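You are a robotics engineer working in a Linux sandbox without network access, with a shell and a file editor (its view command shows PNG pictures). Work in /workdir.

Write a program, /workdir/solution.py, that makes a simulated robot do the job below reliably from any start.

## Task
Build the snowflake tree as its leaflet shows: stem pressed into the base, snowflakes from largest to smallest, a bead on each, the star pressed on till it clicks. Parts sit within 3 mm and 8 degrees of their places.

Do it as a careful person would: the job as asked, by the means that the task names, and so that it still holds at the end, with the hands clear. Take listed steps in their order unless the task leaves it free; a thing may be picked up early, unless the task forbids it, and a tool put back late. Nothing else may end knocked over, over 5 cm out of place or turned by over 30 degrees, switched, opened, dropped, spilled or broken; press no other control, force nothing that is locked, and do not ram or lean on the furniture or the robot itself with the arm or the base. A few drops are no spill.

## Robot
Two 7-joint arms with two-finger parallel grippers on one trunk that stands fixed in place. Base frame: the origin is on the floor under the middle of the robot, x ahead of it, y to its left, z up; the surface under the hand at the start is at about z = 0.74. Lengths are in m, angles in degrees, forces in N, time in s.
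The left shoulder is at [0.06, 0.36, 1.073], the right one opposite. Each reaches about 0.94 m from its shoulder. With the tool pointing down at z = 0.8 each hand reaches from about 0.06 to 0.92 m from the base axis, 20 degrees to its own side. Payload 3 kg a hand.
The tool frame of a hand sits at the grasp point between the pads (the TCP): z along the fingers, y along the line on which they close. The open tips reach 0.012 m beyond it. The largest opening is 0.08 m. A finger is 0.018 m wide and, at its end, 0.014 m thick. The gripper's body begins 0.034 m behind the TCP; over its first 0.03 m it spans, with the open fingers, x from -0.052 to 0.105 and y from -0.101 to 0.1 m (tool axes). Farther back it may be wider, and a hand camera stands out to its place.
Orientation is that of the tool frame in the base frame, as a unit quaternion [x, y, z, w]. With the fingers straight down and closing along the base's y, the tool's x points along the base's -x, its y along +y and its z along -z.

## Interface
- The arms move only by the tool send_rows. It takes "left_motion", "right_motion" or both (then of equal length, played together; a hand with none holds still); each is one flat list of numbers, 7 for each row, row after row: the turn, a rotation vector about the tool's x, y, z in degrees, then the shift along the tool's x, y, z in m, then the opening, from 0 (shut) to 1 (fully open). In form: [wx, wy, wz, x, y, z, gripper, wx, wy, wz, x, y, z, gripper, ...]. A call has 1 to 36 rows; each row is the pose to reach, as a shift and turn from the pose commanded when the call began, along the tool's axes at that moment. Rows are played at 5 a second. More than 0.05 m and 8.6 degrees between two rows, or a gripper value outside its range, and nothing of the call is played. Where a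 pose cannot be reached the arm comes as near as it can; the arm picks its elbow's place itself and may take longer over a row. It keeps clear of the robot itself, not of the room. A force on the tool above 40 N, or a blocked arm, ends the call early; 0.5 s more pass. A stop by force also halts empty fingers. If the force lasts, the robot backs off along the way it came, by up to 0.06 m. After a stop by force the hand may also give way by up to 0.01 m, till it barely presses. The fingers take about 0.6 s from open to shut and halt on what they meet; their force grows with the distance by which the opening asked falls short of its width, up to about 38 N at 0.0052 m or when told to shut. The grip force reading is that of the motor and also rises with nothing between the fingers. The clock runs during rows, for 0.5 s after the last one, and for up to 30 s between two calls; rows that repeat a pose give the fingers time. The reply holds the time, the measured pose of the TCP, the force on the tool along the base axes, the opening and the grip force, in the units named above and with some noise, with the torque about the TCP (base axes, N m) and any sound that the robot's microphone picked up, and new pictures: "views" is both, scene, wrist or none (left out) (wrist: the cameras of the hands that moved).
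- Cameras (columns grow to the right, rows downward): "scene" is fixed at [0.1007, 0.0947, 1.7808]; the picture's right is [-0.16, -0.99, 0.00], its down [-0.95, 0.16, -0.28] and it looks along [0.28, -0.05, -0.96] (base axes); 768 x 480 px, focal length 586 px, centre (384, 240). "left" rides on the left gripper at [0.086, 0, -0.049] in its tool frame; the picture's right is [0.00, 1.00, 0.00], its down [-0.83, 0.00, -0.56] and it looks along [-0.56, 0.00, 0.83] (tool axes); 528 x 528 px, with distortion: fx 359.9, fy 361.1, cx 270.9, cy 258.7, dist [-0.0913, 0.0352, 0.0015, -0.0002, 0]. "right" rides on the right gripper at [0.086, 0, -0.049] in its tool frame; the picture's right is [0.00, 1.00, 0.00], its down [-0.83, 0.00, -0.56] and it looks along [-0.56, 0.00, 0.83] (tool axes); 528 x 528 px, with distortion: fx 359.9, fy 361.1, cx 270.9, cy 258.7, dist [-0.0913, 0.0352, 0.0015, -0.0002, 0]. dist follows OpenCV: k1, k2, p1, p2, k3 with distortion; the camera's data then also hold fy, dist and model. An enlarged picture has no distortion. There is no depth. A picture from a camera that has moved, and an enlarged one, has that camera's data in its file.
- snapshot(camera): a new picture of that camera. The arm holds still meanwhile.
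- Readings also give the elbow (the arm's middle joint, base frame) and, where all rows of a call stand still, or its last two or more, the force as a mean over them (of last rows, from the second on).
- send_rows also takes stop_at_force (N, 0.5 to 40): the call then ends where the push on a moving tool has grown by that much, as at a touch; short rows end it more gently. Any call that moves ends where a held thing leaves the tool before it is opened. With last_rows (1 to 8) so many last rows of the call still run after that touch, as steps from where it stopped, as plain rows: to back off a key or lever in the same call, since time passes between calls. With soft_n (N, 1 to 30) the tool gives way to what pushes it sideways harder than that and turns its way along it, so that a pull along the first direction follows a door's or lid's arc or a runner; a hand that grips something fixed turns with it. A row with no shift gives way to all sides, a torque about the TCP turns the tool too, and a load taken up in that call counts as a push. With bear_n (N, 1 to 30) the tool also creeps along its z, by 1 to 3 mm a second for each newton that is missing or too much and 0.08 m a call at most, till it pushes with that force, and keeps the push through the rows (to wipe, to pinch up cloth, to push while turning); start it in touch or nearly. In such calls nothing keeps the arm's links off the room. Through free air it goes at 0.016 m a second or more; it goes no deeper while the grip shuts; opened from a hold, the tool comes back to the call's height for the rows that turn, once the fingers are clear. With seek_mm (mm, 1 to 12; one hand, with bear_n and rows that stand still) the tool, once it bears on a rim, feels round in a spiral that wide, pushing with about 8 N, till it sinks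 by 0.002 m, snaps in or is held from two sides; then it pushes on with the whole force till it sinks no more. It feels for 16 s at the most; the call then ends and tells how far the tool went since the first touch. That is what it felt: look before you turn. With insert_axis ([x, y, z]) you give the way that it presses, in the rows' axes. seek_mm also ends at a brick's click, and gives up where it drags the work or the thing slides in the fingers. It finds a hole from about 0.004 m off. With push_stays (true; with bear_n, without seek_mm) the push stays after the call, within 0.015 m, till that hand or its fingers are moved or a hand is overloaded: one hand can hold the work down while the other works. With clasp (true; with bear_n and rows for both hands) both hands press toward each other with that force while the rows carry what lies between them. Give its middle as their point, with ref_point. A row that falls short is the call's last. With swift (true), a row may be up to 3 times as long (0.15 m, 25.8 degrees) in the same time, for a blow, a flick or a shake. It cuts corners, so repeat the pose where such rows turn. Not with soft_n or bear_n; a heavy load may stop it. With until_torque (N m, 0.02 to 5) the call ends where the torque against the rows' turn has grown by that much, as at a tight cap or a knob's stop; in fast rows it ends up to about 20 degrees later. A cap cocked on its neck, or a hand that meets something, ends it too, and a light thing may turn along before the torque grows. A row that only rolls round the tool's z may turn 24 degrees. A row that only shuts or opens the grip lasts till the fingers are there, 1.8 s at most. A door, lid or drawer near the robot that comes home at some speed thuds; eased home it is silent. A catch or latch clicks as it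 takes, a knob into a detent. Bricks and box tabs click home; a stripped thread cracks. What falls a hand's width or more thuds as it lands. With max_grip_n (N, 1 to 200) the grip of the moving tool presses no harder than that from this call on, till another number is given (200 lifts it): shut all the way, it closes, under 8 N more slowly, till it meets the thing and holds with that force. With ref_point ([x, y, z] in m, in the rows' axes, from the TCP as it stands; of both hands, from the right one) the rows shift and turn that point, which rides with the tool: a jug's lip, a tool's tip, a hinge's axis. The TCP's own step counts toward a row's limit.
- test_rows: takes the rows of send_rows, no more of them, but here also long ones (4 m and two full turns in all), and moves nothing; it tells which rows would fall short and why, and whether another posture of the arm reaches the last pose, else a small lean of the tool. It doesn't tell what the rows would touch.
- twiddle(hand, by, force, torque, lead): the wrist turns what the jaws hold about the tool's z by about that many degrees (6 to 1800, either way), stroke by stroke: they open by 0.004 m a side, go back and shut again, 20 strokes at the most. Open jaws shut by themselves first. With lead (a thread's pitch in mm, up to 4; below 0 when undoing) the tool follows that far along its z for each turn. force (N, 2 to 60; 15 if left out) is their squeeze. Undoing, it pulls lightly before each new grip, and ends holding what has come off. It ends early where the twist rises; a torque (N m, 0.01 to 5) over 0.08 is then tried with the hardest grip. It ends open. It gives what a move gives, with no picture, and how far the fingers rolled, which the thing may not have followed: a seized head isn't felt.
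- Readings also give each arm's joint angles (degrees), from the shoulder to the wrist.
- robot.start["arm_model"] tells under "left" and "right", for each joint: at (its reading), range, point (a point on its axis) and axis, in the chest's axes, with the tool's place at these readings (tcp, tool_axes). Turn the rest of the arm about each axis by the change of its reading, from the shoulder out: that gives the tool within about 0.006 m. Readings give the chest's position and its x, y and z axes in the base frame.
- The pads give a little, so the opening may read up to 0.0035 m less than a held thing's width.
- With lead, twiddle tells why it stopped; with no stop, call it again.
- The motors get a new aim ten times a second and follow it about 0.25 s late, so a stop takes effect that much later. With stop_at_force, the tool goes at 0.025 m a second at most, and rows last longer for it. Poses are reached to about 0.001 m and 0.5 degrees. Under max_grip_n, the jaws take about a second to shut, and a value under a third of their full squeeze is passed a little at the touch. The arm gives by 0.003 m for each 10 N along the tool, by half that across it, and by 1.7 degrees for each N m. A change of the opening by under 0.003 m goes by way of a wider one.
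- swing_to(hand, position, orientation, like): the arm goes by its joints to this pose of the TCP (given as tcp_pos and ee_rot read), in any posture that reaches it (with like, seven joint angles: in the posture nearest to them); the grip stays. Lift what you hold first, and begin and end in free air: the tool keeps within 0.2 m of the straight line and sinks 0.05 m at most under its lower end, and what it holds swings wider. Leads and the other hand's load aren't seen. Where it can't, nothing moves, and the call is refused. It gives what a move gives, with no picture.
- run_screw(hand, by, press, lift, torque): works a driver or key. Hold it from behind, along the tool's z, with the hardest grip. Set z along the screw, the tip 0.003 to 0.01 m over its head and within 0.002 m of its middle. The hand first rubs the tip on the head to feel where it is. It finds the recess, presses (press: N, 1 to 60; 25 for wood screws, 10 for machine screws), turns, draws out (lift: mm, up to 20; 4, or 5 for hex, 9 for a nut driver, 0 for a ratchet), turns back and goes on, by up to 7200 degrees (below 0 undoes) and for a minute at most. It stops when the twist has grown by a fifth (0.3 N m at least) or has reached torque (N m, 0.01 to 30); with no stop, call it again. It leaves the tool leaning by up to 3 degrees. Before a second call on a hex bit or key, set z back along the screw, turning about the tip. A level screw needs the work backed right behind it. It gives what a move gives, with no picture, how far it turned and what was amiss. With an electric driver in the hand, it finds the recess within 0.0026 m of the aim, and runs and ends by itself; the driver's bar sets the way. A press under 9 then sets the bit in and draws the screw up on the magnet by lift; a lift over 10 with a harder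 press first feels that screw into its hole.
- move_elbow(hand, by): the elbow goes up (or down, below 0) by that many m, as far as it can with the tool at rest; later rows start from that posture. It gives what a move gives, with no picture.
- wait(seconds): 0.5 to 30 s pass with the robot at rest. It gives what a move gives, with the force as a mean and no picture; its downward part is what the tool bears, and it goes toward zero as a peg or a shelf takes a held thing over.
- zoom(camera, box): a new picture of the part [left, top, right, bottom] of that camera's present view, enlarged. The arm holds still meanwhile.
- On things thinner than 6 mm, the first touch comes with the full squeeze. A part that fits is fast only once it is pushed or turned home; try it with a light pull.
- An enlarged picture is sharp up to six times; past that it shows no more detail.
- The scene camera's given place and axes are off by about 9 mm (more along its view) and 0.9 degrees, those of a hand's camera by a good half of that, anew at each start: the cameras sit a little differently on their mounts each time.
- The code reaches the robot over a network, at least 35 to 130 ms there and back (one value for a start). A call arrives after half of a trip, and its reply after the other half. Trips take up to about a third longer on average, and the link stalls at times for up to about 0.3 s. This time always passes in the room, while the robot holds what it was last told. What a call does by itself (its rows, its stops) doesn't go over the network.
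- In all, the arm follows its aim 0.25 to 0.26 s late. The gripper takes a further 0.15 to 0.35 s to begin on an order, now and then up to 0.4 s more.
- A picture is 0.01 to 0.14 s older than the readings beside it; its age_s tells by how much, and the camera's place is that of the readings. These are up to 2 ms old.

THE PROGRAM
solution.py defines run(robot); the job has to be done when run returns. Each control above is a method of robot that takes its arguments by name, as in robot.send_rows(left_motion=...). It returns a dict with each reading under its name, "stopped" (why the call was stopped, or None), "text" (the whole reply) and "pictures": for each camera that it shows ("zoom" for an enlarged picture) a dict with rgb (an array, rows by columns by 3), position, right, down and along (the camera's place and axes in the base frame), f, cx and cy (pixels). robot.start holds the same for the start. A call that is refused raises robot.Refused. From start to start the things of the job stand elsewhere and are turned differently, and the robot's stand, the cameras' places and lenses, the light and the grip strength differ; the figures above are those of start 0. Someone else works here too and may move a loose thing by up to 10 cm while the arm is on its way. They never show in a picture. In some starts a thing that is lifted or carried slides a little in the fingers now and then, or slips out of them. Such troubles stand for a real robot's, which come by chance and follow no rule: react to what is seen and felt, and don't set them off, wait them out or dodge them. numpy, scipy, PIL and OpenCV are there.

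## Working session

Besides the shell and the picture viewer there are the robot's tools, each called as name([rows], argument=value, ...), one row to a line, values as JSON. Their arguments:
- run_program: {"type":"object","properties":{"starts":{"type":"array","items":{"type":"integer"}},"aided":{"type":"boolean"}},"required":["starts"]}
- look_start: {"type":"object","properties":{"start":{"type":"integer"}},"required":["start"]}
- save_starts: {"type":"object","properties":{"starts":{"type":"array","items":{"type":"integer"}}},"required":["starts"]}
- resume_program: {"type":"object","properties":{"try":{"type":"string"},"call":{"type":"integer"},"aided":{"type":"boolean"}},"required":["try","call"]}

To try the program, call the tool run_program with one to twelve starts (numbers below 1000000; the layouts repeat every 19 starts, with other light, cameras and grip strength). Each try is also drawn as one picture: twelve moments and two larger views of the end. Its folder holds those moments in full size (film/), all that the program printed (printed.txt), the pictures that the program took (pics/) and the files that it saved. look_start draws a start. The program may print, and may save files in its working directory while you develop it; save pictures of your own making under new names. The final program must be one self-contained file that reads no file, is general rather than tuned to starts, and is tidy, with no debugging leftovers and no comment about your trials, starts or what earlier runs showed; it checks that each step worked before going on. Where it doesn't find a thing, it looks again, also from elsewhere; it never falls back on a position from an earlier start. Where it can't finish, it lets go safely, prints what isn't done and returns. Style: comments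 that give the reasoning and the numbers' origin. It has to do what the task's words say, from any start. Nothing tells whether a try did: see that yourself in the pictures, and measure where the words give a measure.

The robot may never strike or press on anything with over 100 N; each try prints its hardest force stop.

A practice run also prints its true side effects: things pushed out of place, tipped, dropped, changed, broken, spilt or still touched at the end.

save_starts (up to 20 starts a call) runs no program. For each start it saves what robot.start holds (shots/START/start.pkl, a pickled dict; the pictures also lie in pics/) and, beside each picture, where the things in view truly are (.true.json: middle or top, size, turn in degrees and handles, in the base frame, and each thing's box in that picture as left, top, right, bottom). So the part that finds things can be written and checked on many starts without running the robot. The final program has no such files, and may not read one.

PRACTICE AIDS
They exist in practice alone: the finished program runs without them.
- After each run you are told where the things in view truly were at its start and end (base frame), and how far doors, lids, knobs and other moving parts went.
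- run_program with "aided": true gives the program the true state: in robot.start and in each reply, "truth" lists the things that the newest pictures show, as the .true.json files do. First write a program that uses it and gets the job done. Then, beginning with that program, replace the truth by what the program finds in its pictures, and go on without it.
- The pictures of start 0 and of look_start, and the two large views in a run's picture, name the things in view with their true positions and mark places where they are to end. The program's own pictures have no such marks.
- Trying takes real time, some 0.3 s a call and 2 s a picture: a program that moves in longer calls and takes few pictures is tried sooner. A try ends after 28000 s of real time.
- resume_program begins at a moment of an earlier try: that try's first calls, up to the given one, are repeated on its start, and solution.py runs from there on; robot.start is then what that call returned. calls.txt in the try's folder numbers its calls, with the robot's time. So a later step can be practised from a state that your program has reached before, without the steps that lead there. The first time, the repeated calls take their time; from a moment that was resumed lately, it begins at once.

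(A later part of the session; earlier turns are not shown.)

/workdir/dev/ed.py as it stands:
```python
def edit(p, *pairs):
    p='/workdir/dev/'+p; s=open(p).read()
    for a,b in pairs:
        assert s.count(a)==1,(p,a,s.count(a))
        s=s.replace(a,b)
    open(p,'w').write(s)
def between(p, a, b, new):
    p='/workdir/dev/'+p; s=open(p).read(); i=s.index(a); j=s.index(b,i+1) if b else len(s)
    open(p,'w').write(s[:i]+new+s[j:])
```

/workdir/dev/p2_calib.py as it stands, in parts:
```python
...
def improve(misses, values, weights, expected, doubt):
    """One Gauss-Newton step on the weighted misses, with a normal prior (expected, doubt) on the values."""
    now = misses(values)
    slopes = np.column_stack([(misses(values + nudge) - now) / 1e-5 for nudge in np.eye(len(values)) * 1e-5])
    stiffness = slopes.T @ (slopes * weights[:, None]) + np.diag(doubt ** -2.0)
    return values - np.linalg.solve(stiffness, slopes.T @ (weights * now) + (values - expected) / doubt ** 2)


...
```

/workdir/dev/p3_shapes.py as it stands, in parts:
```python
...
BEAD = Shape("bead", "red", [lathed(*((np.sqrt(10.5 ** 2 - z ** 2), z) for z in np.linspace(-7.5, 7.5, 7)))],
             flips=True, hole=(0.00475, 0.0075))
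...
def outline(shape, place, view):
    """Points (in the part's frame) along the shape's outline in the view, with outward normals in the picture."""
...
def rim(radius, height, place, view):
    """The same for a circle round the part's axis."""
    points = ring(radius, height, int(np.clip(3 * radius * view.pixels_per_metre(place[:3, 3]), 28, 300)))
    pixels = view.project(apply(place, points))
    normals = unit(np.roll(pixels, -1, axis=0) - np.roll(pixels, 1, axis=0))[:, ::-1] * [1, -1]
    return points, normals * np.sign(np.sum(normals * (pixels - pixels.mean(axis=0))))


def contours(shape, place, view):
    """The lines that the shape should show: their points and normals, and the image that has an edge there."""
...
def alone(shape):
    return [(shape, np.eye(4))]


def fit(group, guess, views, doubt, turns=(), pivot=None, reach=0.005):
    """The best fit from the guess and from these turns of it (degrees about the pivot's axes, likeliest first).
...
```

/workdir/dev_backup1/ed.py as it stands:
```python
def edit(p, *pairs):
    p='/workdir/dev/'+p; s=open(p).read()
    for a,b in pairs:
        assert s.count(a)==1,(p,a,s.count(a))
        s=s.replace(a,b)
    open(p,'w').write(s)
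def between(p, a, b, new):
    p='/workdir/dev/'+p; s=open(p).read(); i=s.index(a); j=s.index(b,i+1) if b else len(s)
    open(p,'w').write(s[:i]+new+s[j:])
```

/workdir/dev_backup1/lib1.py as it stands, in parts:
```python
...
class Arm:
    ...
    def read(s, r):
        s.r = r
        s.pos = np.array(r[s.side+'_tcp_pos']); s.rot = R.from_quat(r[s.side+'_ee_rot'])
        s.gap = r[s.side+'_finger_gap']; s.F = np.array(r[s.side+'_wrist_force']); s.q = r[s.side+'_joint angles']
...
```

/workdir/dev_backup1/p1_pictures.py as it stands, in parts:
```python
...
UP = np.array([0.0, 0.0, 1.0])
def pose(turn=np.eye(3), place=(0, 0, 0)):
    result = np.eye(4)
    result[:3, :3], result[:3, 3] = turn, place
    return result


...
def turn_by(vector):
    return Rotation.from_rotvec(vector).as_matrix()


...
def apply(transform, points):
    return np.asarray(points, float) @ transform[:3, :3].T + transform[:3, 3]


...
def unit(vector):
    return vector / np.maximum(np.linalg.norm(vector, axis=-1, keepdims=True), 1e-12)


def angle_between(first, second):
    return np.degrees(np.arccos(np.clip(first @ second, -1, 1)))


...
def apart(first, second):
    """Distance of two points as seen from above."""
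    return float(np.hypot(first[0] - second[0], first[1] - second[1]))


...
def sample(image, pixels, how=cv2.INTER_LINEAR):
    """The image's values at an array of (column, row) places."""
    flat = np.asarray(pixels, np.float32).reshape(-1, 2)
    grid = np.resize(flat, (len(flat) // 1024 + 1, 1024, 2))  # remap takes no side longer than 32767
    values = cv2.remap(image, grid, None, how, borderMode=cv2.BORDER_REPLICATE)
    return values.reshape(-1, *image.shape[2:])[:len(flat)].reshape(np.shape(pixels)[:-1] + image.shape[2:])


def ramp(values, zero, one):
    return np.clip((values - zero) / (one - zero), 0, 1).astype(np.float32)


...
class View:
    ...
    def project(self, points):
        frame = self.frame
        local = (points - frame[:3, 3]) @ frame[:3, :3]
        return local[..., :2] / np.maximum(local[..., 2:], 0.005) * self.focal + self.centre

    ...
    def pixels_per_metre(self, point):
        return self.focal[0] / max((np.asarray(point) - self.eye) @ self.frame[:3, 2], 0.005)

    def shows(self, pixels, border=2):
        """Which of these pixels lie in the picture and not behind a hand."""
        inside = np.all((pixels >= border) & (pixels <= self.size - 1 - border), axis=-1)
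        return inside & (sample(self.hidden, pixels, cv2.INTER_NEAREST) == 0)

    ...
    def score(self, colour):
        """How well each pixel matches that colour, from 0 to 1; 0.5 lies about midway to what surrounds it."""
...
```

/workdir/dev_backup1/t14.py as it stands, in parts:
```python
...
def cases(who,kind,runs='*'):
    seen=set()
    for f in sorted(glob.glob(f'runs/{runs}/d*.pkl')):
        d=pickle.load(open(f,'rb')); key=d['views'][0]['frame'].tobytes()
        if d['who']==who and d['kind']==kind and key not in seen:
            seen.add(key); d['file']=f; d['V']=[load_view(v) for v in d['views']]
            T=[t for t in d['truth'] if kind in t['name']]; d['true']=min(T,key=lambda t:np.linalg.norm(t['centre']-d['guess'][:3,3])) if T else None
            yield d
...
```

View /workdir/runs/016_start0/film.png

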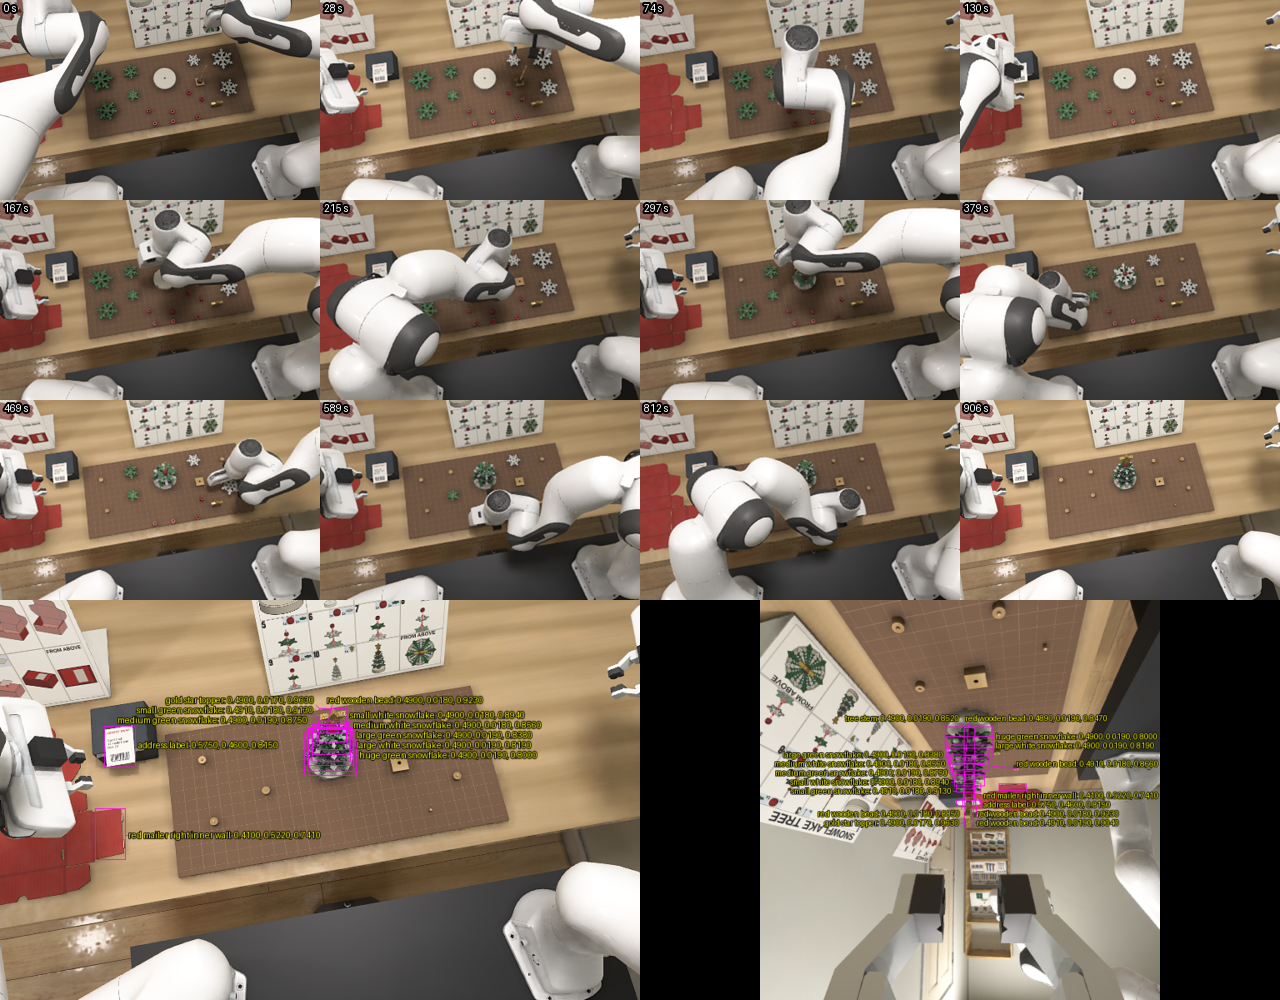

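```bash
cd /workdir; L=runs/016_start0/log.txt; ls runs/016_start0 | grep -v '^[fd][0-9]'; n=$(grep -n "pick \['star" $L | head -1 | cut -d: -f1); tail -n +$((n-12)) $L | cut -c1-210; echo; grep -B14 -A22 MISHAP $L | cut -c1-200
```

```text
calls.txt
film
film.png
heights.png
log.txt
pics
printed.txt
solution.py
[443 825s]   tree True [0.49   0.0203] sway [ 2.1 -0.3]
[448 831s]   fit133 inspect_load bead q 0.73 d [-0.1  0.8  0.1] 11.6 deg tilt 11.6 ERR [1.1 1.6 0.6] yaw -0.0 truetilt 11
[453 836s]   fit134 inspect_load bead q 0.87 d [ 0.2 -0.7  0.1] 4.8 deg tilt 5.0 ERR [0.9 0.4 0.4] yaw 0.0 truetilt 5
[457 839s]   fit135 inspect_load bead q 0.98 d [ 0.3  0.1 -0.1] 0.4 deg tilt 0.6 ERR [1.5 0.8 0.1] yaw 0.0 truetilt 1
[457 839s]   bring [0.491 0.018 0.927] head -6 tilt 9 fall 0.007 cpu 2.4
[459 842s]   fit136 inspect_load bead q 0.99 d [-0.4 -0.1 -0.3] 0.5 deg tilt 0.6 ERR [0.8 1.3 0.2] yaw 0.0 truetilt 1
[463 847s]   fit137 check_seat bead q 0.85 d [-2.2 -0.2  0.4] 1.5 deg tilt 0.7 ERR [0.7 0.8 1.2] yaw 0.0 truetilt 0
[463 847s]   check_seat True cpu 0.1
[463 847s]   fit138 inspect_tree stem q 0.83 d [ 0.  -0.3  0. ] 0.6 deg tilt 0.1 ERR [ 1.1  1.  -1.2] yaw 0.0 truetilt 0
[463 847s]   tree True [0.49   0.0203] sway [ 0.2 -0.4]
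[465 854s]   travel left [0.408 0.415 1.105] head 102 tilt 37 J [ -20  -32   -6  148   34   77 -115] model roll 72 bend 79
[466 854s]   choose star right [ 0.335 -0.175  0.79 ] head -90 tilt 0 cost 1.4 fall 0.000 cpu 0.5
[466 854s] pick ['star']
[467 857s]     move_elbow
[468 861s]   travel right [ 0.335 -0.175  0.84 ] head -90 tilt 0 J [ -6  -5  43 168  13  16 -66] model roll -12 bend 16
[470 862s]   fit139 inspect star q 0.96 d [ 0.1  0.6 -0.4] 0.6 deg tilt 0.6 ERR [-0.   0.7 -1. ] yaw 0.2 truetilt 0
[475 869s]   fit140 inspect star q 0.99 d [ 0.1 -0.1 -0.5] 0.9 deg tilt 0.9 ERR [ 0.1  0.6 -1.2] yaw 0.1 truetilt 0
[477 873s] press_home ['star']
[478 877s]   travel right [0.49  0.02  1.001] head -90 tilt 0 J [-11  14  54 118 -14  54 -39] model roll -4 bend 53
[481 880s]   fit141 inspect_load star q 0.87 d [ 0.3  0.5 -0.3] 1.0 deg tilt 1.2 ERR [ 0.1  0.6 -1.1] yaw 0.6 truetilt 0
[483 883s]   fit142 inspect_load star q 1.00 d [ 0.2  2.1 -1.6] 3.7 deg tilt 2.7 ERR [-0.3  2.5 -2.5] yaw -0.1 truetilt 0
[483 883s]   fit143 inspect_tree stem q 0.59 d [ 0.1 -0.  -0.1] 0.8 deg tilt 0.9 ERR [ 0.8  0.1 -1.3] yaw -0.0 truetilt 0
[483 883s]   tree True [0.49   0.0203] sway [-0.6 -2.7]
[486 885s]   fit144 inspect_load star q 1.00 d [ 0.1  1.3 -0.2] 1.5 deg tilt 1.6 ERR [ 0.2  4.4 -3.3] yaw 0.3 truetilt 3
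[486 885s]   bring [0.489 0.013 0.972] head -90 tilt 4 fall 0.000 cpu 1.1
[488 893s]     send_rows right {'stop_at_force': 16} [0.4895, 0.0129, 0.971] [-0.1, 1.5, 1.0] 0.0098 stopped in row 16 (right hand): the force on the tool changed by as much as was asked; the commanded pose now
[494 899s]   fit145 check_seat star q 0.73 d [ 0.8 -1.8  1. ] 1.3 deg tilt 0.8 ERR [ 0.8  1.6 -0.7] yaw -0.9 truetilt 1
[494 899s]   check_seat True cpu 0.6
[496 906s]   travel right [ 0.408 -0.415  1.107] head -101 tilt 39 J [ -28  -31    0  147   37   80 -119] model roll -74 bend 80
[496 906s] end cpu 169

[300 562s]   fit087 inspect_tree stem q 0.81 d [-0.9  0.4 -0. ] 0.3 deg tilt 0.1 ERR [-0.8  0.7 -1.2] yaw -0.0 truetilt 0
[300 562s]   tree True [0.49   0.0203] sway [-0.6  0.4]
[302 570s]   travel left [0.408 0.415 1.105] head 102 tilt 37 J [  -6  -34  -19  148   28   73 -110] model roll 72 bend 79
[303 570s]   choose bead right [0.296 0.019 0.765] head 0 tilt 0 cost 2.6 fall 0.020 cpu 1.6
[303 570s] pick ['bead 5']
[304 571s]     move_elbow
[306 578s]   travel right [0.296 0.019 0.805] head 0 tilt 0 J [  34   17   21  147  -20   18 -107] model roll -76 bend 17
[308 579s]   fit088 inspect bead q 0.59 d [-0.9 -3.2  0.1] 54.9 deg tilt 52.9 ERR [-0.4 -3.1 -0.1] yaw -0.0 truetilt 0
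[309 579s]     test_rows right {} None None None None right hand would fall short: row 4, 5, 6 (row 4: joint 7 at its end (1 is at the shoulder); short by 0.001 m and 42.0 degrees; another posture of 
[310 579s]   choose bead right [0.295 0.016 0.765] head -0 tilt 0 cost 7.5 fall 0.005 cpu 8.1
[310 579s] pick ['bead 5']
[311 591s]   travel right [0.295 0.016 0.805] head -0 tilt 0 J [  33   17   22  146  -19   19 -108] model roll -77 bend 18
[313 592s]   fit089 inspect bead q 0.61 d [-0.7 -0.   0. ] 0.3 deg tilt 52.8 ERR [-1.  -3.2 -0.1] yaw 0.0 truetilt 0
[316 598s]   fit090 inspect bead q 0.57 d [ 1.2  0.1 -0.1] 13.1 deg tilt 39.7 ERR [ 0.2 -3.1 -0.2] yaw -0.0 truetilt 0
[317 602s] MISHAP in pick the fingers closed to 0 mm, not on its 21 mm
[319 605s] look_round ['bead 5']
[321 612s]   travel right [ 0.408 -0.415  1.107] head -101 tilt 39 J [ -13  -32  -13  147   32   76 -114] model roll -73 bend 80
[323 613s]     move_elbow
[325 620s]   travel left [ 0.266 -0.021  0.962] head -130 tilt 10 J [-25 -63  77 144  73  82  60] model roll -143 bend 39
[328 623s]     move_elbow
[329 627s]   travel left [0.251 0.031 0.962] head 160 tilt 10 J [ 32 -17  26 151  16  53  26] model roll -78 bend 52
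[332 632s]   travel left [0.294 0.044 0.966] head 90 tilt 15 J [ 34 -12  22 146  -5  57 -31] model roll -17 bend 58
[335 636s]   travel left [ 0.257 -0.005  0.963] head 30 tilt 34 J [ 41  -9  31 146 -35  55 -54] model roll 7 bend 58
[336 636s]   found bead [0.346  0.011  0.7588] tilt 0 ERR [-0.   1.  -0.2] yaw -0.0 truetilt 0
[338 646s]   travel left [0.408 0.415 1.105] head 102 tilt 37 J [ 21 -45 -42 150  10  67 -93] model roll 72 bend 79
[339 646s]   choose bead right [0.346 0.011 0.765] head 180 tilt 0 cost 2.3 fall 0.020 cpu 2.3
[339 646s] pick ['bead 5']
[341 652s]   travel right [0.346 0.011 0.805] head 180 tilt 0 J [-67 -34 126 138  56  33  13] model roll 96 bend 19
[343 654s]   fit091 inspect bead q 0.89 d [-0.9 -0.5  1. ] 2.5 deg tilt 0.7 ERR [-0.9  0.4  0.8] yaw -0.0 truetilt 0
[343 654s]   fit092 inspect bead q 0.89 d [0.4 0.  0.5] 4.0 deg tilt 0.6 ERR [-0.5  0.5  0.3] yaw -0.0 truetilt 0
[346 658s]   fit093 inspect bead q 0.60 d [ 0.7  0.1 -0.4] 0.5 deg tilt 0.4 ERR [ 0.3  0.6 -0.5] yaw -0.0 truetilt 0
[346 658s]   fit094 inspect bead q 0.82 d [-0.3 -0.  -0.1] 1.6 deg tilt 0.5 ERR [-0.1  0.6 -0.3] yaw -0.0 truetilt 0
[348 664s] thread ['bead 5']
[349 666s]     move_elbow
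[350 670s]   travel right [0.489 0.021 0.975] head 178 tilt 0 J [-91 -17 130 119  16  51  33] model roll 89 bend 50
[351 670s]   fit095 inspect_load bead q 0.88 d [0.1 0.4 2.2] 6.8 deg tilt 6.7 ERR [ 0.5  0.3 -0.5] yaw 0.0 truetilt 7
[351 670s]   fit096 inspect_tree stem q 0.94 d [-0.2 -0.2 -0.1] 0.3 deg tilt 0.1 ERR [-0.4  0.  -1.2] yaw 0.0 truetilt 0
```

```bash
cd /workdir; R=runs/016_start0; cat dev/mont.py; python dev/mont.py /tmp/a.png 4 330 0 $R/f088.jpg $R/f090.jpg $R/f091.jpg $R/f093.jpg $R/f141.jpg $R/f141b.jpg $R/f142.jpg $R/f143.jpg $R/f144.jpg $R/f145.jpg $R/f145b.jpg $R/f137.jpg; for s in 5 8; do echo == $s; grep -B6 -A1 MISHAP runs/016_start$s/log.txt | cut -c1-170; done; for s in 0 1 5 8; do echo == $s; grep -E "fit[0-9]+" runs/016_start$s/log.txt | awk '{for(i=1;i<=NF;i++) if($i=="q" && $(i+1)<0.62) print}' | cut -c1-150; done
```

```text
import sys, cv2, numpy as np
# usage: mont.py out cols size rot180(0/1) files...
out, cols, size, rt = sys.argv[1], int(sys.argv[2]), int(sys.argv[3]), int(sys.argv[4])
ims=[]
for f in sys.argv[5:]:
    im=cv2.imread(f)
    if rt: im=cv2.rotate(im,cv2.ROTATE_180)
    h,w=im.shape[:2]; s=size/max(h,w)
    im=cv2.resize(im,(round(w*s),round(h*s)),interpolation=cv2.INTER_AREA if s<1 else cv2.INTER_CUBIC)
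    c=np.zeros((size,size,3),np.uint8); c[:im.shape[0],:im.shape[1]]=im
    cv2.putText(c,f.split('/')[-1][:-4],(3,14),0,0.5,(0,255,255),1)
    ims.append(c)
while len(ims)%cols: ims.append(np.zeros_like(ims[0]))
cv2.imwrite(out,np.vstack([np.hstack(ims[i:i+cols]) for i in range(0,len(ims),cols)]))
== 5
[62 131s]     move_elbow
[64 138s]   travel right [0.657 0.032 0.807] head -165 tilt 15 J [ 33  44   0  98 -11  23  28] model roll 71 bend 23
[66 140s]   fit001 inspect bead q 0.85 d [0.1 0.7 0. ] 3.5 deg tilt 0.2 ERR [-1.5 -0.5 -0.4] yaw 0.0 truetilt 0
[66 140s]   fit002 inspect bead q 0.84 d [-0.  -0.   0.1] 1.6 deg tilt 0.2 ERR [-1.5 -0.5 -0.4] yaw 0.0 truetilt 0
[71 146s]   fit003 inspect bead q 0.45 d [ 4.   1.2 -2.8] 6.2 deg tilt 5.9 ERR [ 2.4  0.7 -3.2] yaw -0.0 truetilt 0
[71 146s]   fit004 inspect bead q 0.33 d [-2.4 -0.8 -1.3] 1.2 deg tilt 0.6 ERR [ 0.1 -0.1 -1.7] yaw 0.0 truetilt 0
[71 146s] MISHAP in pick it is not where it was seen
[71 146s] MISHAP in set_aside it is not where it was seen
[73 151s] look_round ['stem']
--
[289 549s]   tree True [0.5405 0.0195] sway [1.  0.1]
[290 549s]   choose bead right [ 0.464 -0.071  0.765] head -165 tilt 0 cost 2.3 fall 0.039 cpu 3.7
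[290 549s] pick ['bead 4']
[291 554s]     move_elbow
[292 558s]   travel right [ 0.464 -0.071  0.805] head -165 tilt 0 J [  9  23  23 136 -23  23  37] model roll 65 bend 21
[294 560s]   fit076 inspect bead q 0.25 d [0.  2.7 0.1] 69.4 deg tilt 69.4 ERR [-0.4  1.6 -0.3] yaw 0.0 truetilt 0
[294 560s] MISHAP in pick it is not where it was seen
[296 565s] look_round ['bead 4']
== 8
[165 292s]   fit030 inspect_load bead q 0.85 d [-0.3  0.2  0.2] 0.4 deg tilt 1.4 ERR [-0.2  0.  -0.4] yaw -0.0 truetilt 0
[166 293s]     send_rows left {} [0.581, -0.0712, 0.9733] [0.5, -0.2, -1.2] 0.0192 None left hand out of reach, approached as far as the arm can: row 1 (row 1: the arm is
[167 294s]     send_rows left {} [0.58, -0.0709, 0.972] [-0.6, 0.6, -0.3] 0.0192 None left hand out of reach, approached as far as the arm can: row 1 (row 1: the arm is s
[168 295s]     send_rows left {} [0.5792, -0.07, 0.9721] [-0.4, -0.1, -0.3] 0.0192 None left hand out of reach, approached as far as the arm can: row 1 (row 1: the arm is
[169 296s]     send_rows left {} [0.5781, -0.0678, 0.9704] [1.2, 0.1, -0.6] 0.0192 None left hand out of reach, approached as far as the arm can: row 2 (row 2: the arm is
[170 296s]   fit031 inspect_load bead q 0.86 d [ 0.1 -0.1  0.2] 0.1 deg tilt 1.8 ERR [-0.5 -0.3 -0.1] yaw -0.0 truetilt 0
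[170 296s] MISHAP in bring it does not stay put in the fingers
[170 296s] MISHAP in thread it does not stay put in the fingers
[170 296s] put_down ['bead 1']
--
[352 602s]   fit087 inspect bead q 0.60 d [-0.3 -2.4 -0.2] 47.7 deg tilt 47.7 ERR [ 0.7 -3.4 -0.5] yaw 0.0 truetilt 0
[353 602s]   choose bead right [ 0.466 -0.198  0.765] head -90 tilt 0 cost 7.0 fall 0.010 cpu 2.1
[353 602s] pick ['bead 4']
[354 607s]   travel right [ 0.466 -0.198  0.805] head -90 tilt 0 J [ -2  16  20 148 -19  18 -54] model roll -23 bend 16
[356 608s]   fit088 inspect bead q 0.60 d [-0.1 -1.  -0.1] 1.8 deg tilt 45.9 ERR [ 0.7 -4.3 -0.5] yaw -0.0 truetilt 0
[360 614s]   fit089 inspect bead q 0.58 d [-0.2  0.   0. ] 104.5 deg tilt 84.0 ERR [ 0.4 -4.3 -0.5] yaw 0.0 truetilt 0
[361 619s] MISHAP in pick the fingers closed to 0 mm, not on its 21 mm
[363 622s] look_round ['bead 4']
== 0
[146 294s]   fit029 inspect_tree stem q 0.56 d [ 0.4 -0.8  0. ] 0.4 deg tilt 0.5 ERR [ 0.9 -0.1 -1.2] yaw 0.0 truetilt 0
[177 355s]   fit041 inspect_load bead q 0.55 d [ 0.6 -0.1  0. ] 1.5 deg tilt 1.8 ERR [ 1.1  1.2 -0.3] yaw 0.0 truetilt 14
[197 388s]   fit047 inspect_tree stem q 0.54 d [0.3 0.2 0. ] 0.2 deg tilt 0.2 ERR [ 0.5  0.8 -1.2] yaw -0.0 truetilt 0
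[246 474s]   fit065 inspect_tree stem q 0.58 d [-0.  -0.2 -0. ] 0.6 deg tilt 0.5 ERR [ 0.4  0.1 -1.2] yaw -0.0 truetilt 0
[308 579s]   fit088 inspect bead q 0.59 d [-0.9 -3.2  0.1] 54.9 deg tilt 52.9 ERR [-0.4 -3.1 -0.1] yaw -0.0 truetilt 0
[313 592s]   fit089 inspect bead q 0.61 d [-0.7 -0.   0. ] 0.3 deg tilt 52.8 ERR [-1.  -3.2 -0.1] yaw 0.0 truetilt 0
[316 598s]   fit090 inspect bead q 0.57 d [ 1.2  0.1 -0.1] 13.1 deg tilt 39.7 ERR [ 0.2 -3.1 -0.2] yaw -0.0 truetilt 0
[346 658s]   fit093 inspect bead q 0.60 d [ 0.7  0.1 -0.4] 0.5 deg tilt 0.4 ERR [ 0.3  0.6 -0.5] yaw -0.0 truetilt 0
[483 883s]   fit143 inspect_tree stem q 0.59 d [ 0.1 -0.  -0.1] 0.8 deg tilt 0.9 ERR [ 0.8  0.1 -1.3] yaw -0.0 truetilt 0
== 1
[103 215s]   fit014 inspect_tree stem q 0.57 d [ 1.4  0.8 -0. ] 1.3 deg tilt 0.1 ERR [-0.9 -0.1 -1.2] yaw 0.0 truetilt 1
[186 357s]   fit044 inspect bead q 0.59 d [ 3.1  0.1 -2.4] 3.9 deg tilt 3.6 ERR [ 2.   0.2 -2.5] yaw 0.0 truetilt 0
[186 357s]   fit045 inspect bead q 0.53 d [-2.  -0.  -0.7] 0.8 deg tilt 0.2 ERR [ 0.   0.1 -0.8] yaw -0.0 truetilt 0
[217 410s]   fit055 inspect_tree stem q 0.48 d [0.  0.5 0. ] 0.1 deg tilt 0.4 ERR [-1.7 -0.5 -1.1] yaw 0.0 truetilt 1
[274 504s]   fit073 inspect_tree stem q 0.44 d [ 0.   0.1 -0. ] 0.0 deg tilt 0.4 ERR [-0.8 -0.7 -1.1] yaw -0.0 truetilt 1
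[355 640s]   fit099 inspect bead q 0.58 d [-0.4  0.1  0. ] 1.4 deg tilt 0.3 ERR [ 0.1 -0.2 -0.1] yaw -0.0 truetilt 0
[403 720s]   fit118 inspect bead q 0.59 d [ 0.5 -0.5 -0.4] 3.7 deg tilt 1.2 ERR [ 0.3 -0.7 -0.6] yaw 0.0 truetilt 180
== 5
[71 146s]   fit003 inspect bead q 0.45 d [ 4.   1.2 -2.8] 6.2 deg tilt 5.9 ERR [ 2.4  0.7 -3.2] yaw -0.0 truetilt 0
[71 146s]   fit004 inspect bead q 0.33 d [-2.4 -0.8 -1.3] 1.2 deg tilt 0.6 ERR [ 0.1 -0.1 -1.7] yaw 0.0 truetilt 0
[160 325s]   fit026 inspect_load bead q 0.60 d [ 0.4 -0.2  0.5] 2.1 deg tilt 2.0 ERR [ 1.1 -1.1 -1.8] yaw -0.0 truetilt 2
[203 404s]   fit041 inspect bead q 0.61 d [ 0.1  0.2 -0.1] 1.3 deg tilt 0.6 ERR [-0.6 -0.3 -0.5] yaw 0.0 truetilt 0
[203 404s]   fit042 inspect bead q 0.58 d [-0.3  0.   0.1] 1.4 deg tilt 0.1 ERR [-0.9 -0.2 -0.3] yaw -0.0 truetilt 0
[280 535s]   fit071 inspect_tree stem q 0.46 d [-0.3  0.1 -0. ] 0.2 deg tilt 0.1 ERR [-0.6 -0.5 -1.4] yaw 0.0 truetilt 1
[294 560s]   fit076 inspect bead q 0.25 d [0.  2.7 0.1] 69.4 deg tilt 69.4 ERR [-0.4  1.6 -0.3] yaw 0.0 truetilt 0
[343 641s]   fit090 inspect_tree stem q 0.61 d [ 0.1 -0.3 -0. ] 0.3 deg tilt 0.3 ERR [-0.6 -1.2 -1.4] yaw 0.0 truetilt 0
== 8
[208 371s]   fit037 inspect_tree stem q 0.61 d [ 0.4 -0.5 -0. ] 1.0 deg tilt 0.7 ERR [ 0.1 -0.8 -1.3] yaw -0.0 truetilt 1
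[232 410s]   fit045 inspect_tree stem q 0.42 d [-0.1 -0.  -0. ] 0.1 deg tilt 0.8 ERR [-0.2 -0.7 -1.3] yaw 0.0 truetilt 1
[253 444s]   fit052 inspect bead q 0.58 d [-0.1  0.  -0.6] 1.3 deg tilt 0.3 ERR [-0.8 -0.1 -0.9] yaw -0.0 truetilt 0
[282 492s]   fit063 inspect_tree stem q 0.49 d [0.3 0.1 0. ] 0.3 deg tilt 0.2 ERR [ 0.1 -0.  -1.3] yaw 0.0 truetilt 0
[333 574s]   fit081 inspect_tree stem q 0.50 d [-0.1 -0.2 -0. ] 0.3 deg tilt 0.4 ERR [-1.  -0.6 -1.3] yaw 0.0 truetilt 0
[352 602s]   fit087 inspect bead q 0.60 d [-0.3 -2.4 -0.2] 47.7 deg tilt 47.7 ERR [ 0.7 -3.4 -0.5] yaw 0.0 truetilt 0
[356 608s]   fit088 inspect bead q 0.60 d [-0.1 -1.  -0.1] 1.8 deg tilt 45.9 ERR [ 0.7 -4.3 -0.5] yaw -0.0 truetilt 0
[360 614s]   fit089 inspect bead q 0.58 d [-0.2  0.   0. ] 104.5 deg tilt 84.0 ERR [ 0.4 -4.3 -0.5] yaw 0.0 truetilt 0
[583 976s]   fit158 inspect_tree stem q 0.54 d [ 0.2  0.1 -0. ] 0.9 deg tilt 1.0 ERR [-0.4 -1.1 -1.3] yaw 0.0 truetilt 0
```

View /tmp/a.png

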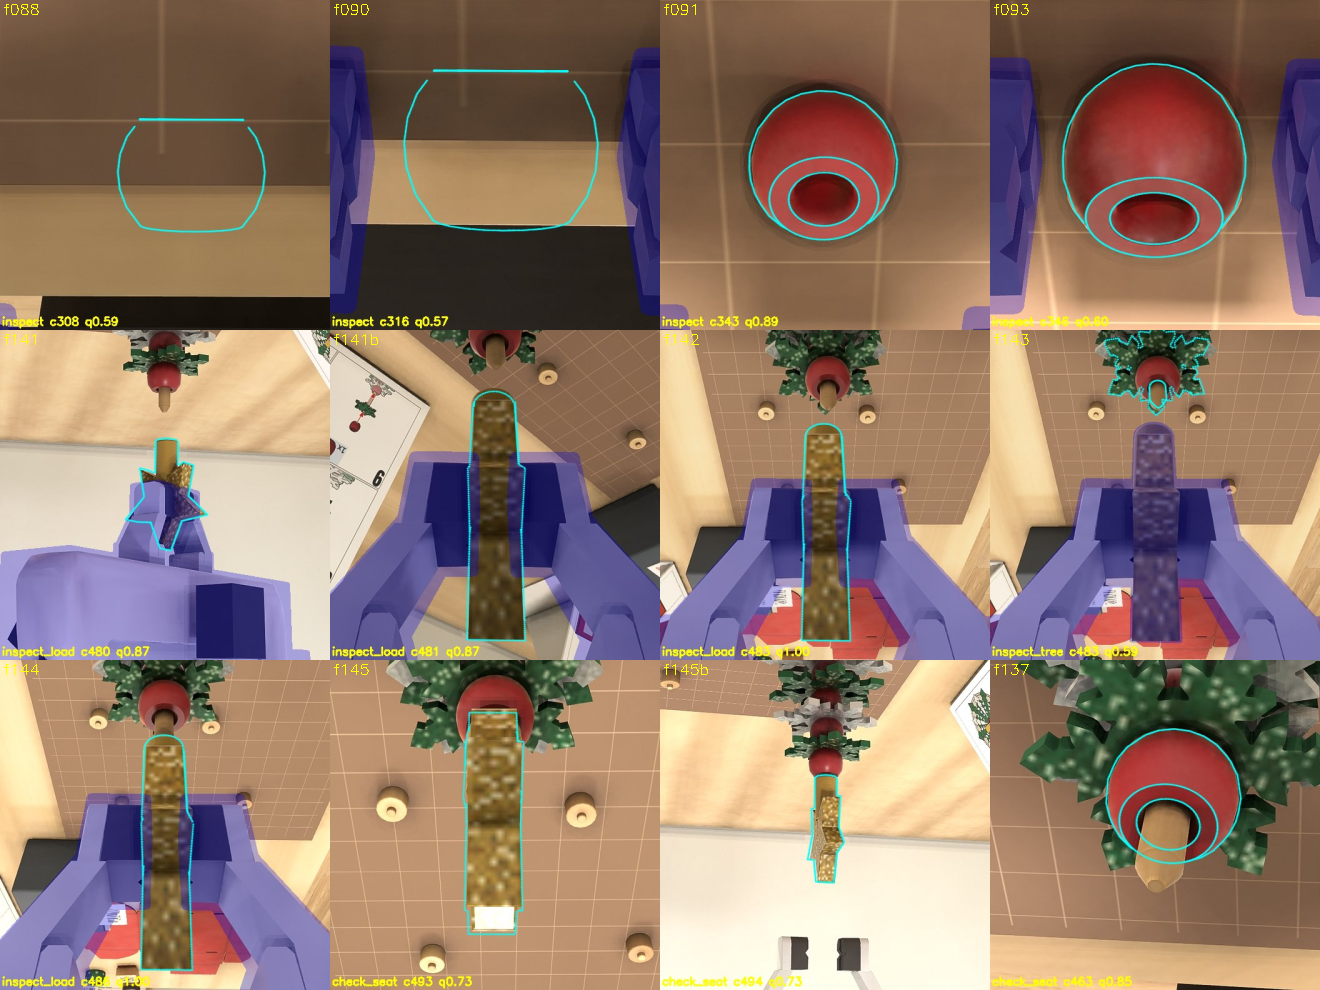

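```bash
cd /workdir; python dev/mont.py /tmp/a.png 4 300 0 runs/016_start5/f00[34].jpg runs/016_start5/f026.jpg runs/016_start5/f042.jpg runs/016_start1/f04[45].jpg runs/016_start1/f099.jpg runs/016_start1/f118.jpg runs/016_start0/f041.jpg runs/016_start8/f052.jpg runs/016_start8/f045.jpg runs/016_start1/heights.png; grep -E "choose|test_rows|set_aside" runs/016_start1/log.txt | cut -c1-200 | sed -n '1,6p;$p'; tail -8 runs/016_start1/log.txt | cut -c1-220; grep -B12 -m1 "MISHAP" runs/016_start8/log.txt | cut -c1-250 | head -9; grep -c "out of reach" runs/016_start*/log.txt
```

```text
[54 92s] set_aside ['stem']
[57 130s]   choose bead right [ 0.85  -0.134  0.755] head 170 tilt 15 cost 10.4 fall 0.000 cpu 1.6
[63 142s]   choose stem right [ 0.649 -0.28   0.919] head 135 tilt 0 cost 0.1 fall 0.000 cpu 1.0
[92 195s]   choose flake 1 left [0.716 0.117 0.771] head 60 tilt 0 cost 4.3 fall 0.065 cpu 0.4
[116 246s]   choose bead right [ 0.609 -0.05   0.768] head -105 tilt 34 cost 10.1 fall 0.032 cpu 6.6
[142 289s]   choose flake 2 right [ 0.744 -0.371  0.771] head -97 tilt 0 cost 1.0 fall 0.046 cpu 0.2
[442 782s]   choose NONE cpu 0.9
[442 782s]   check_seat True cpu 0.4
[442 782s]   fit133 inspect_tree stem q 0.71 d [ 0.3 -0.2 -0. ] 0.3 deg tilt 0.8 ERR [-0.4 -2.  -1.2] yaw 0.0 truetilt 1
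[442 782s]   tree True [ 0.6898 -0.1299] sway [ 1.4 -2.3]
[442 782s]   choose NONE cpu 0.8
[442 782s] set_aside ['bead 7']
[442 782s]   choose NONE cpu 0.9
[444 791s]   travel right [ 0.45  -0.434  1.105] head -128 tilt 37 J [-20 -33  -3 151  40  58 -95] model roll -51 bend 60
[444 791s] end cpu 169
[159 289s]     send_rows left {} [0.5839, -0.0754, 0.9746] [0.4, -0.2, 0.7] 0.0192 None left hand out of reach, approached as far as the arm can: row 1 (row 1: the arm is stretched; short by 0.002 m and 5.0 degrees)
[160 289s]   fit029 inspect_load bead q 0.85 d [ 0.2 -0.1 -0.2] 0.4 deg tilt 1.5 ERR [-0.5 -0.2 -0.2] yaw 0.0 truetilt 0
[161 290s]     send_rows left {} [0.5833, -0.0748, 0.9731] [-0.4, 0.3, -0.6] 0.0192 None left hand out of reach, approached as far as the arm can: row 1 (row 1: the arm is stretched; short by 0.002 m and 5.0 degrees)
[162 291s]     send_rows left {} [0.5825, -0.0741, 0.9732] [-0.2, -0.2, 0.1] 0.0192 None left hand out of reach, approached as far as the arm can: row 1 (row 1: the arm is stretched; short by 0.002 m and 5.0 degrees)
[163 292s]     send_rows left {} [0.5824, -0.0728, 0.9734] [0.5, -0.1, 0.3] 0.0192 None left hand out of reach, approached as far as the arm can: row 1 (row 1: the arm is stretched; short by 0.001 m and 5.0 degrees)
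[164 292s]     send_rows left {} [0.5818, -0.0721, 0.9732] [0.7, -0.3, 0.1] 0.0192 None left hand out of reach, approached as far as the arm can: row 1 (row 1: the arm is stretched; short by 0.001 m and 5.0 degrees)
[165 292s]   fit030 inspect_load bead q 0.85 d [-0.3  0.2  0.2] 0.4 deg tilt 1.4 ERR [-0.2  0.  -0.4] yaw -0.0 truetilt 0
[166 293s]     send_rows left {} [0.581, -0.0712, 0.9733] [0.5, -0.2, -1.2] 0.0192 None left hand out of reach, approached as far as the arm can: row 1 (row 1: the arm is stretched; short by 0.002 m and 4.0 degrees)
[167 294s]     send_rows left {} [0.58, -0.0709, 0.972] [-0.6, 0.6, -0.3] 0.0192 None left hand out of reach, approached as far as the arm can: row 1 (row 1: the arm is stretched; short by 0.002 m and 4.0 degrees)
runs/016_start0/log.txt:0
runs/016_start1/log.txt:0
runs/016_start5/log.txt:0
runs/016_start8/log.txt:16
```

View /tmp/a.png

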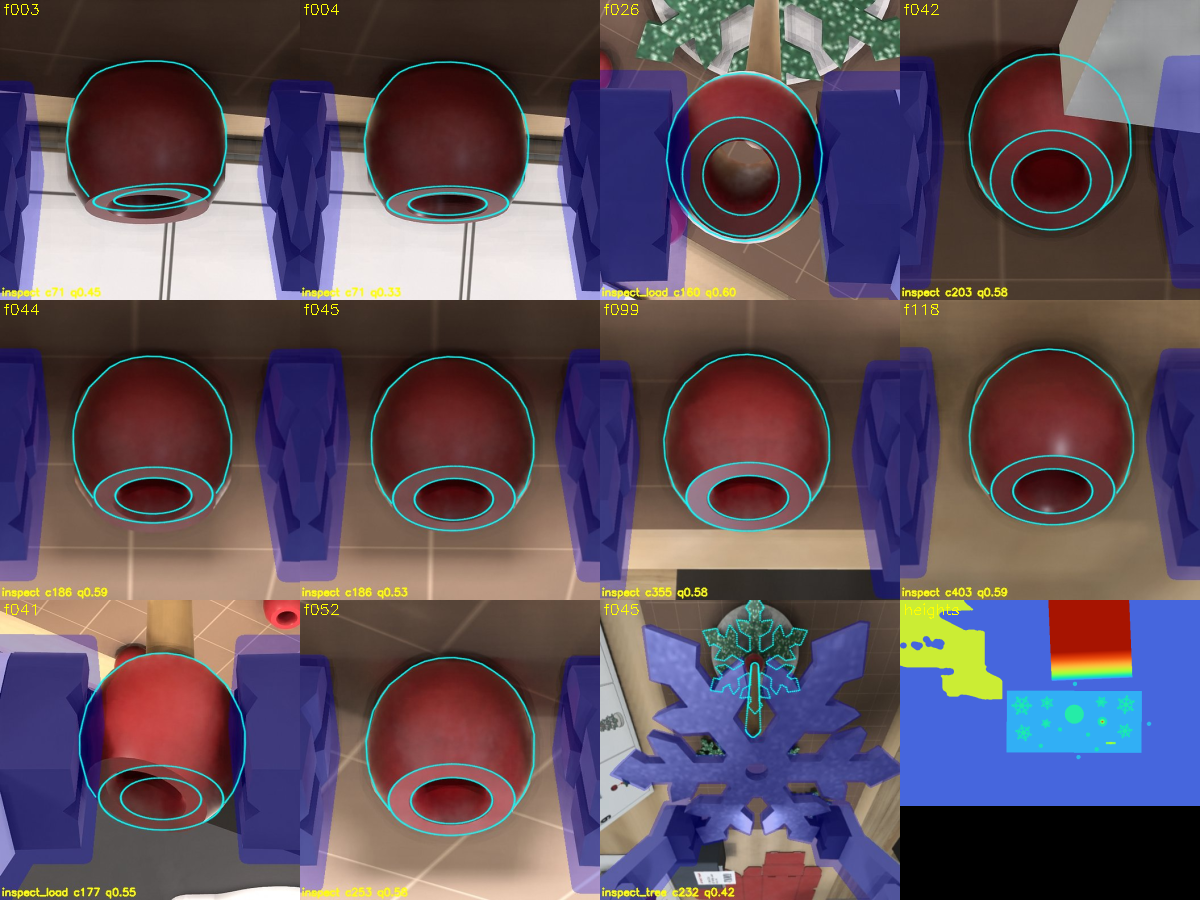

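```bash
cd /workdir; cat > /tmp/e.py <<'EOF'
exec(open('dev/ed.py').read())
between('p3_shapes.py','def contours(','def alone(','''def contours(shape, place, view):
    """The lines that the shape should show: their points and normals, and the image that has an edge there."""
    points, normals = outline(shape, place, view)
    facing = unit(view.eye - place[:3, 3]) @ place[:3, 2]
    if shape.hole is None or abs(facing) < 0.2:
        return [(points, normals, view.score(shape.colour))]
    radius, height = shape.hole[0], shape.hole[1] * np.sign(facing)
    if shape is BEAD and view.pixels_per_metre(place[:3, 3]) > 4000:
        # From near by, a bead's glossy end mirrors things of any colour; but both its rims are plain to see.
        ball = abs(points[:, 2] - height) > 0.001
        return [(points[ball], normals[ball], view.score(shape.colour)),
                (*rim(radius, height, place, view), view.logs), (*rim(0.00735, height, place, view), view.logs)]
    return [(points, normals, view.score(shape.colour)), (*rim(radius, height, place, view), -view.light)]


def nearest_edges(image, pixels, normals, reach, width):
    """How far along each normal the image falls off, within `reach` pixels and over `width`, and whether it does.

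    In an image of several channels, any change counts as a fall.
    """
    step = max(reach / 12, 0.4)
    span = max(2, round(width / step))
    stations = (np.arange(25 + span) - 12 - span / 2) * step
    profiles = sample(image, pixels[:, None] + normals[:, None] * stations[:, None])
    falls, steps = profiles[:, :-span] - profiles[:, span:], -np.diff(profiles, axis=1)
    if image.ndim == 3:
        falls, steps = np.tanh(2 * np.linalg.norm(falls, axis=-1)), np.linalg.norm(steps, axis=-1)
    best = np.argmax(falls * (1 - 0.5 * np.linspace(-1, 1, 25) ** 2), axis=1)
    window = best[:, None] + np.arange(span)
    steps = np.maximum(np.take_along_axis(steps, window, axis=1), 1e-6)
    return (steps * (stations[window] + step / 2)).sum(axis=1) / steps.sum(axis=1), falls[range(len(best)), best] > 0.3


def fit_once(group, guess, views, doubt, pivot, reach):
    """Move a rigid group of shapes, each with its seat in the group, till their outlines lie on the pictures' edges.

    doubt: how far it may be from the guess, in degrees about and in mm along the axes of `pivot`.
    Returns the placing and the share of the outline in view that lies on an edge; none counts if the
    outline does not hold the shape's colour.
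    """
    relative = np.linalg.inv(pivot) @ guess
    doubt = np.concatenate([np.radians(doubt[:3]), np.array(doubt[3:]) / 1000, [0.7]])
    values = np.zeros(7)  # the last is how many pixels blur and colour thresholds swell an outline

    def placed(trial):
        return pivot @ pose(turn_by(trial[:3]), trial[3:6]) @ relative

    def misses(trial):
        place = placed(trial)
        return np.concatenate([np.sum((view.project(apply(place, points)) - edges) * normals, axis=1) + swell * trial[6]
                               for view, points, normals, edges, swell in matches])

    for window in np.geomspace(reach, 0.001, 7 + (group[0][0] is BEAD)):
        matches, weights, hits, inside, whole = [], [], [], [], 0
        for view, (shape, seat) in itertools.product(views, group):
            place = placed(values) @ seat
            scale = view.pixels_per_metre(apply(place, shape.corners.mean(axis=0)))
            for (points, normals, image), swell in zip(contours(shape, place, view), (1, 0, 0)):
                pixels = view.project(apply(place, points))
                shown = view.shows(pixels)
                whole += len(shown)
                # A bead's two rims, 2.6 mm apart, would be mixed up till its outline has placed it.
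                if shown.sum() < 8 or (image.ndim == 3 and window > 0.002):
                    continue
                points, pixels, normals = points[shown], pixels[shown], normals[shown]
                # An edge is about three pixels wide, or 0.4 mm where a shadow softens it.
                offsets, found = nearest_edges(image, pixels, normals, window * scale, max(3, EDGE * scale))
                matches.append((view, apply(seat, points), normals, pixels + normals * offsets[:, None], swell))
                strays = offsets - swell * values[6]
                # Errors along an outline go together, so a whole outline counts as 25 measurements.
                weight = 25 / len(shown) / max(1.0, 0.0003 * scale) ** 2
                weights.append(found * weight / (1 + (strays / max(1.2, 0.6 * window * scale)) ** 2) ** 2)
                hits.append(found & (abs(strays) < max(1.2, (HIT if shape is BEAD else 0.0007) * scale)))
                if swell:
                    inside.append(sample(image, pixels - normals * max(1.5, 0.0015 * scale)))
        if not inside or sum(map(len, hits)) < 0.05 * whole:
            return guess, 0.0
        values = improve(misses, values, np.concatenate(weights), np.zeros(7), doubt)
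    return placed(values), float(np.concatenate(hits).mean() * ramp(np.concatenate(inside).mean(), 0.2, 0.4))


''')
EOF
python /tmp/e.py; cat > dev/t15.py <<'EOF'
exec(open('/workdir/dev/t14.py').read())
import itertools as it
rng=np.random.default_rng(0)
C=[d for d in cases('inspect','bead','016*')]; H=[d for d in cases('inspect_load','bead','016*')]
print(len(C),len(H))
def tilt(p): return min(angle_between(p[:3,2],UP),angle_between(p[:3,2],-UP))
for EDGE,HIT in ((0,.0003),(.0004,.0003),(.0007,.0003),(.0004,.0004)):
  for name,S in (('inspect',C),('held',H)):
    R=[]
    for d in S:
        t=d['true']; g=d['guess']
        if name=='held': p,q=fit(alone(BEAD),g,d['V'],d['doubt'],[(0,11,0),(0,-11,0),(12,0,0),(-12,0,0),(0,0,12),(0,0,-12),(0,22,0),(0,-22,0)],d['pivot'],.006)
        else: p,q=fit(alone(BEAD),g,d['V'],[4,4,4,5,5,1],(),None,.008)
        R.append((q,apart(p[:3,3],t['centre'])*1e3,abs(tilt(p)-min(t['tilt'],180-t['tilt'])),d['file'][9:-4]))
    A=np.array([r[:3] for r in R]); print(EDGE,HIT,name,'q pct',np.percentile(A[:,0],[10,25,50]).round(2),'err',np.percentile(A[:,1],[50,90,100]).round(1),'tilt',np.percentile(A[:,2],[50,90,100]).round(1),[(r[3],round(r[0],2)) for r in sorted(R)[:9] if r[0]<.55])
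EOF
time python dev/t15.py
```

```text
66 92
0 0.0003 inspect q pct [0.12 0.68 0.79] err [1.  2.  5.9] tilt [ 0.9  3.6 52.9] [('start0/d088', 0.0), ('start5/d076', 0.0), ('start8/d087', 0.0), ('start0/d089', 0.0), ('start0/d090', 0.0), ('start8/d088', 0.0), ('start8/d089', 0.0), ('start5/d115', 0.24), ('start5/d003', 0.44)]
0 0.0003 held q pct [0.81 0.86 0.92] err [0.9 1.7 2.1] tilt [0.6 1.5 2.5] []
0.0004 0.0003 inspect q pct [0.15 0.64 0.83] err [1.  1.9 5.8] tilt [ 0.9  3.7 52.9] [('start0/d088', 0.0), ('start5/d076', 0.0), ('start8/d087', 0.0), ('start0/d089', 0.0), ('start0/d090', 0.0), ('start8/d088', 0.0), ('start8/d089', 0.0), ('start5/d115', 0.3), ('start5/d041', 0.46)]
0.0004 0.0003 held q pct [0.84 0.87 0.94] err [0.9 1.7 2.1] tilt [0.6 1.4 2.4] []
0.0007 0.0003 inspect q pct [0.15 0.63 0.83] err [1.  1.7 5.8] tilt [ 0.9  4.9 52.9] [('start0/d088', 0.0), ('start5/d076', 0.0), ('start8/d087', 0.0), ('start0/d089', 0.0), ('start0/d090', 0.0), ('start8/d088', 0.0), ('start8/d089', 0.0), ('start5/d115', 0.29), ('start5/d041', 0.48)]
0.0007 0.0003 held q pct [0.85 0.88 0.95] err [0.8 1.6 2.1] tilt [0.6 1.4 2.2] [('start5/d116', 0.53)]
0.0004 0.0004 inspect q pct [0.21 0.79 0.88] err [1.  1.9 5.8] tilt [ 0.9  3.7 52.9] [('start0/d088', 0.0), ('start5/d076', 0.0), ('start8/d087', 0.0), ('start0/d089', 0.0), ('start0/d090', 0.0), ('start8/d088', 0.0), ('start8/d089', 0.0), ('start5/d115', 0.42)]
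0.0004 0.0004 held q pct [0.88 0.91 0.96] err [0.9 1.7 2.1] tilt [0.6 1.4 2.4] []
real	0m52.166s
user	0m41.746s
sys	0m10.324s
```

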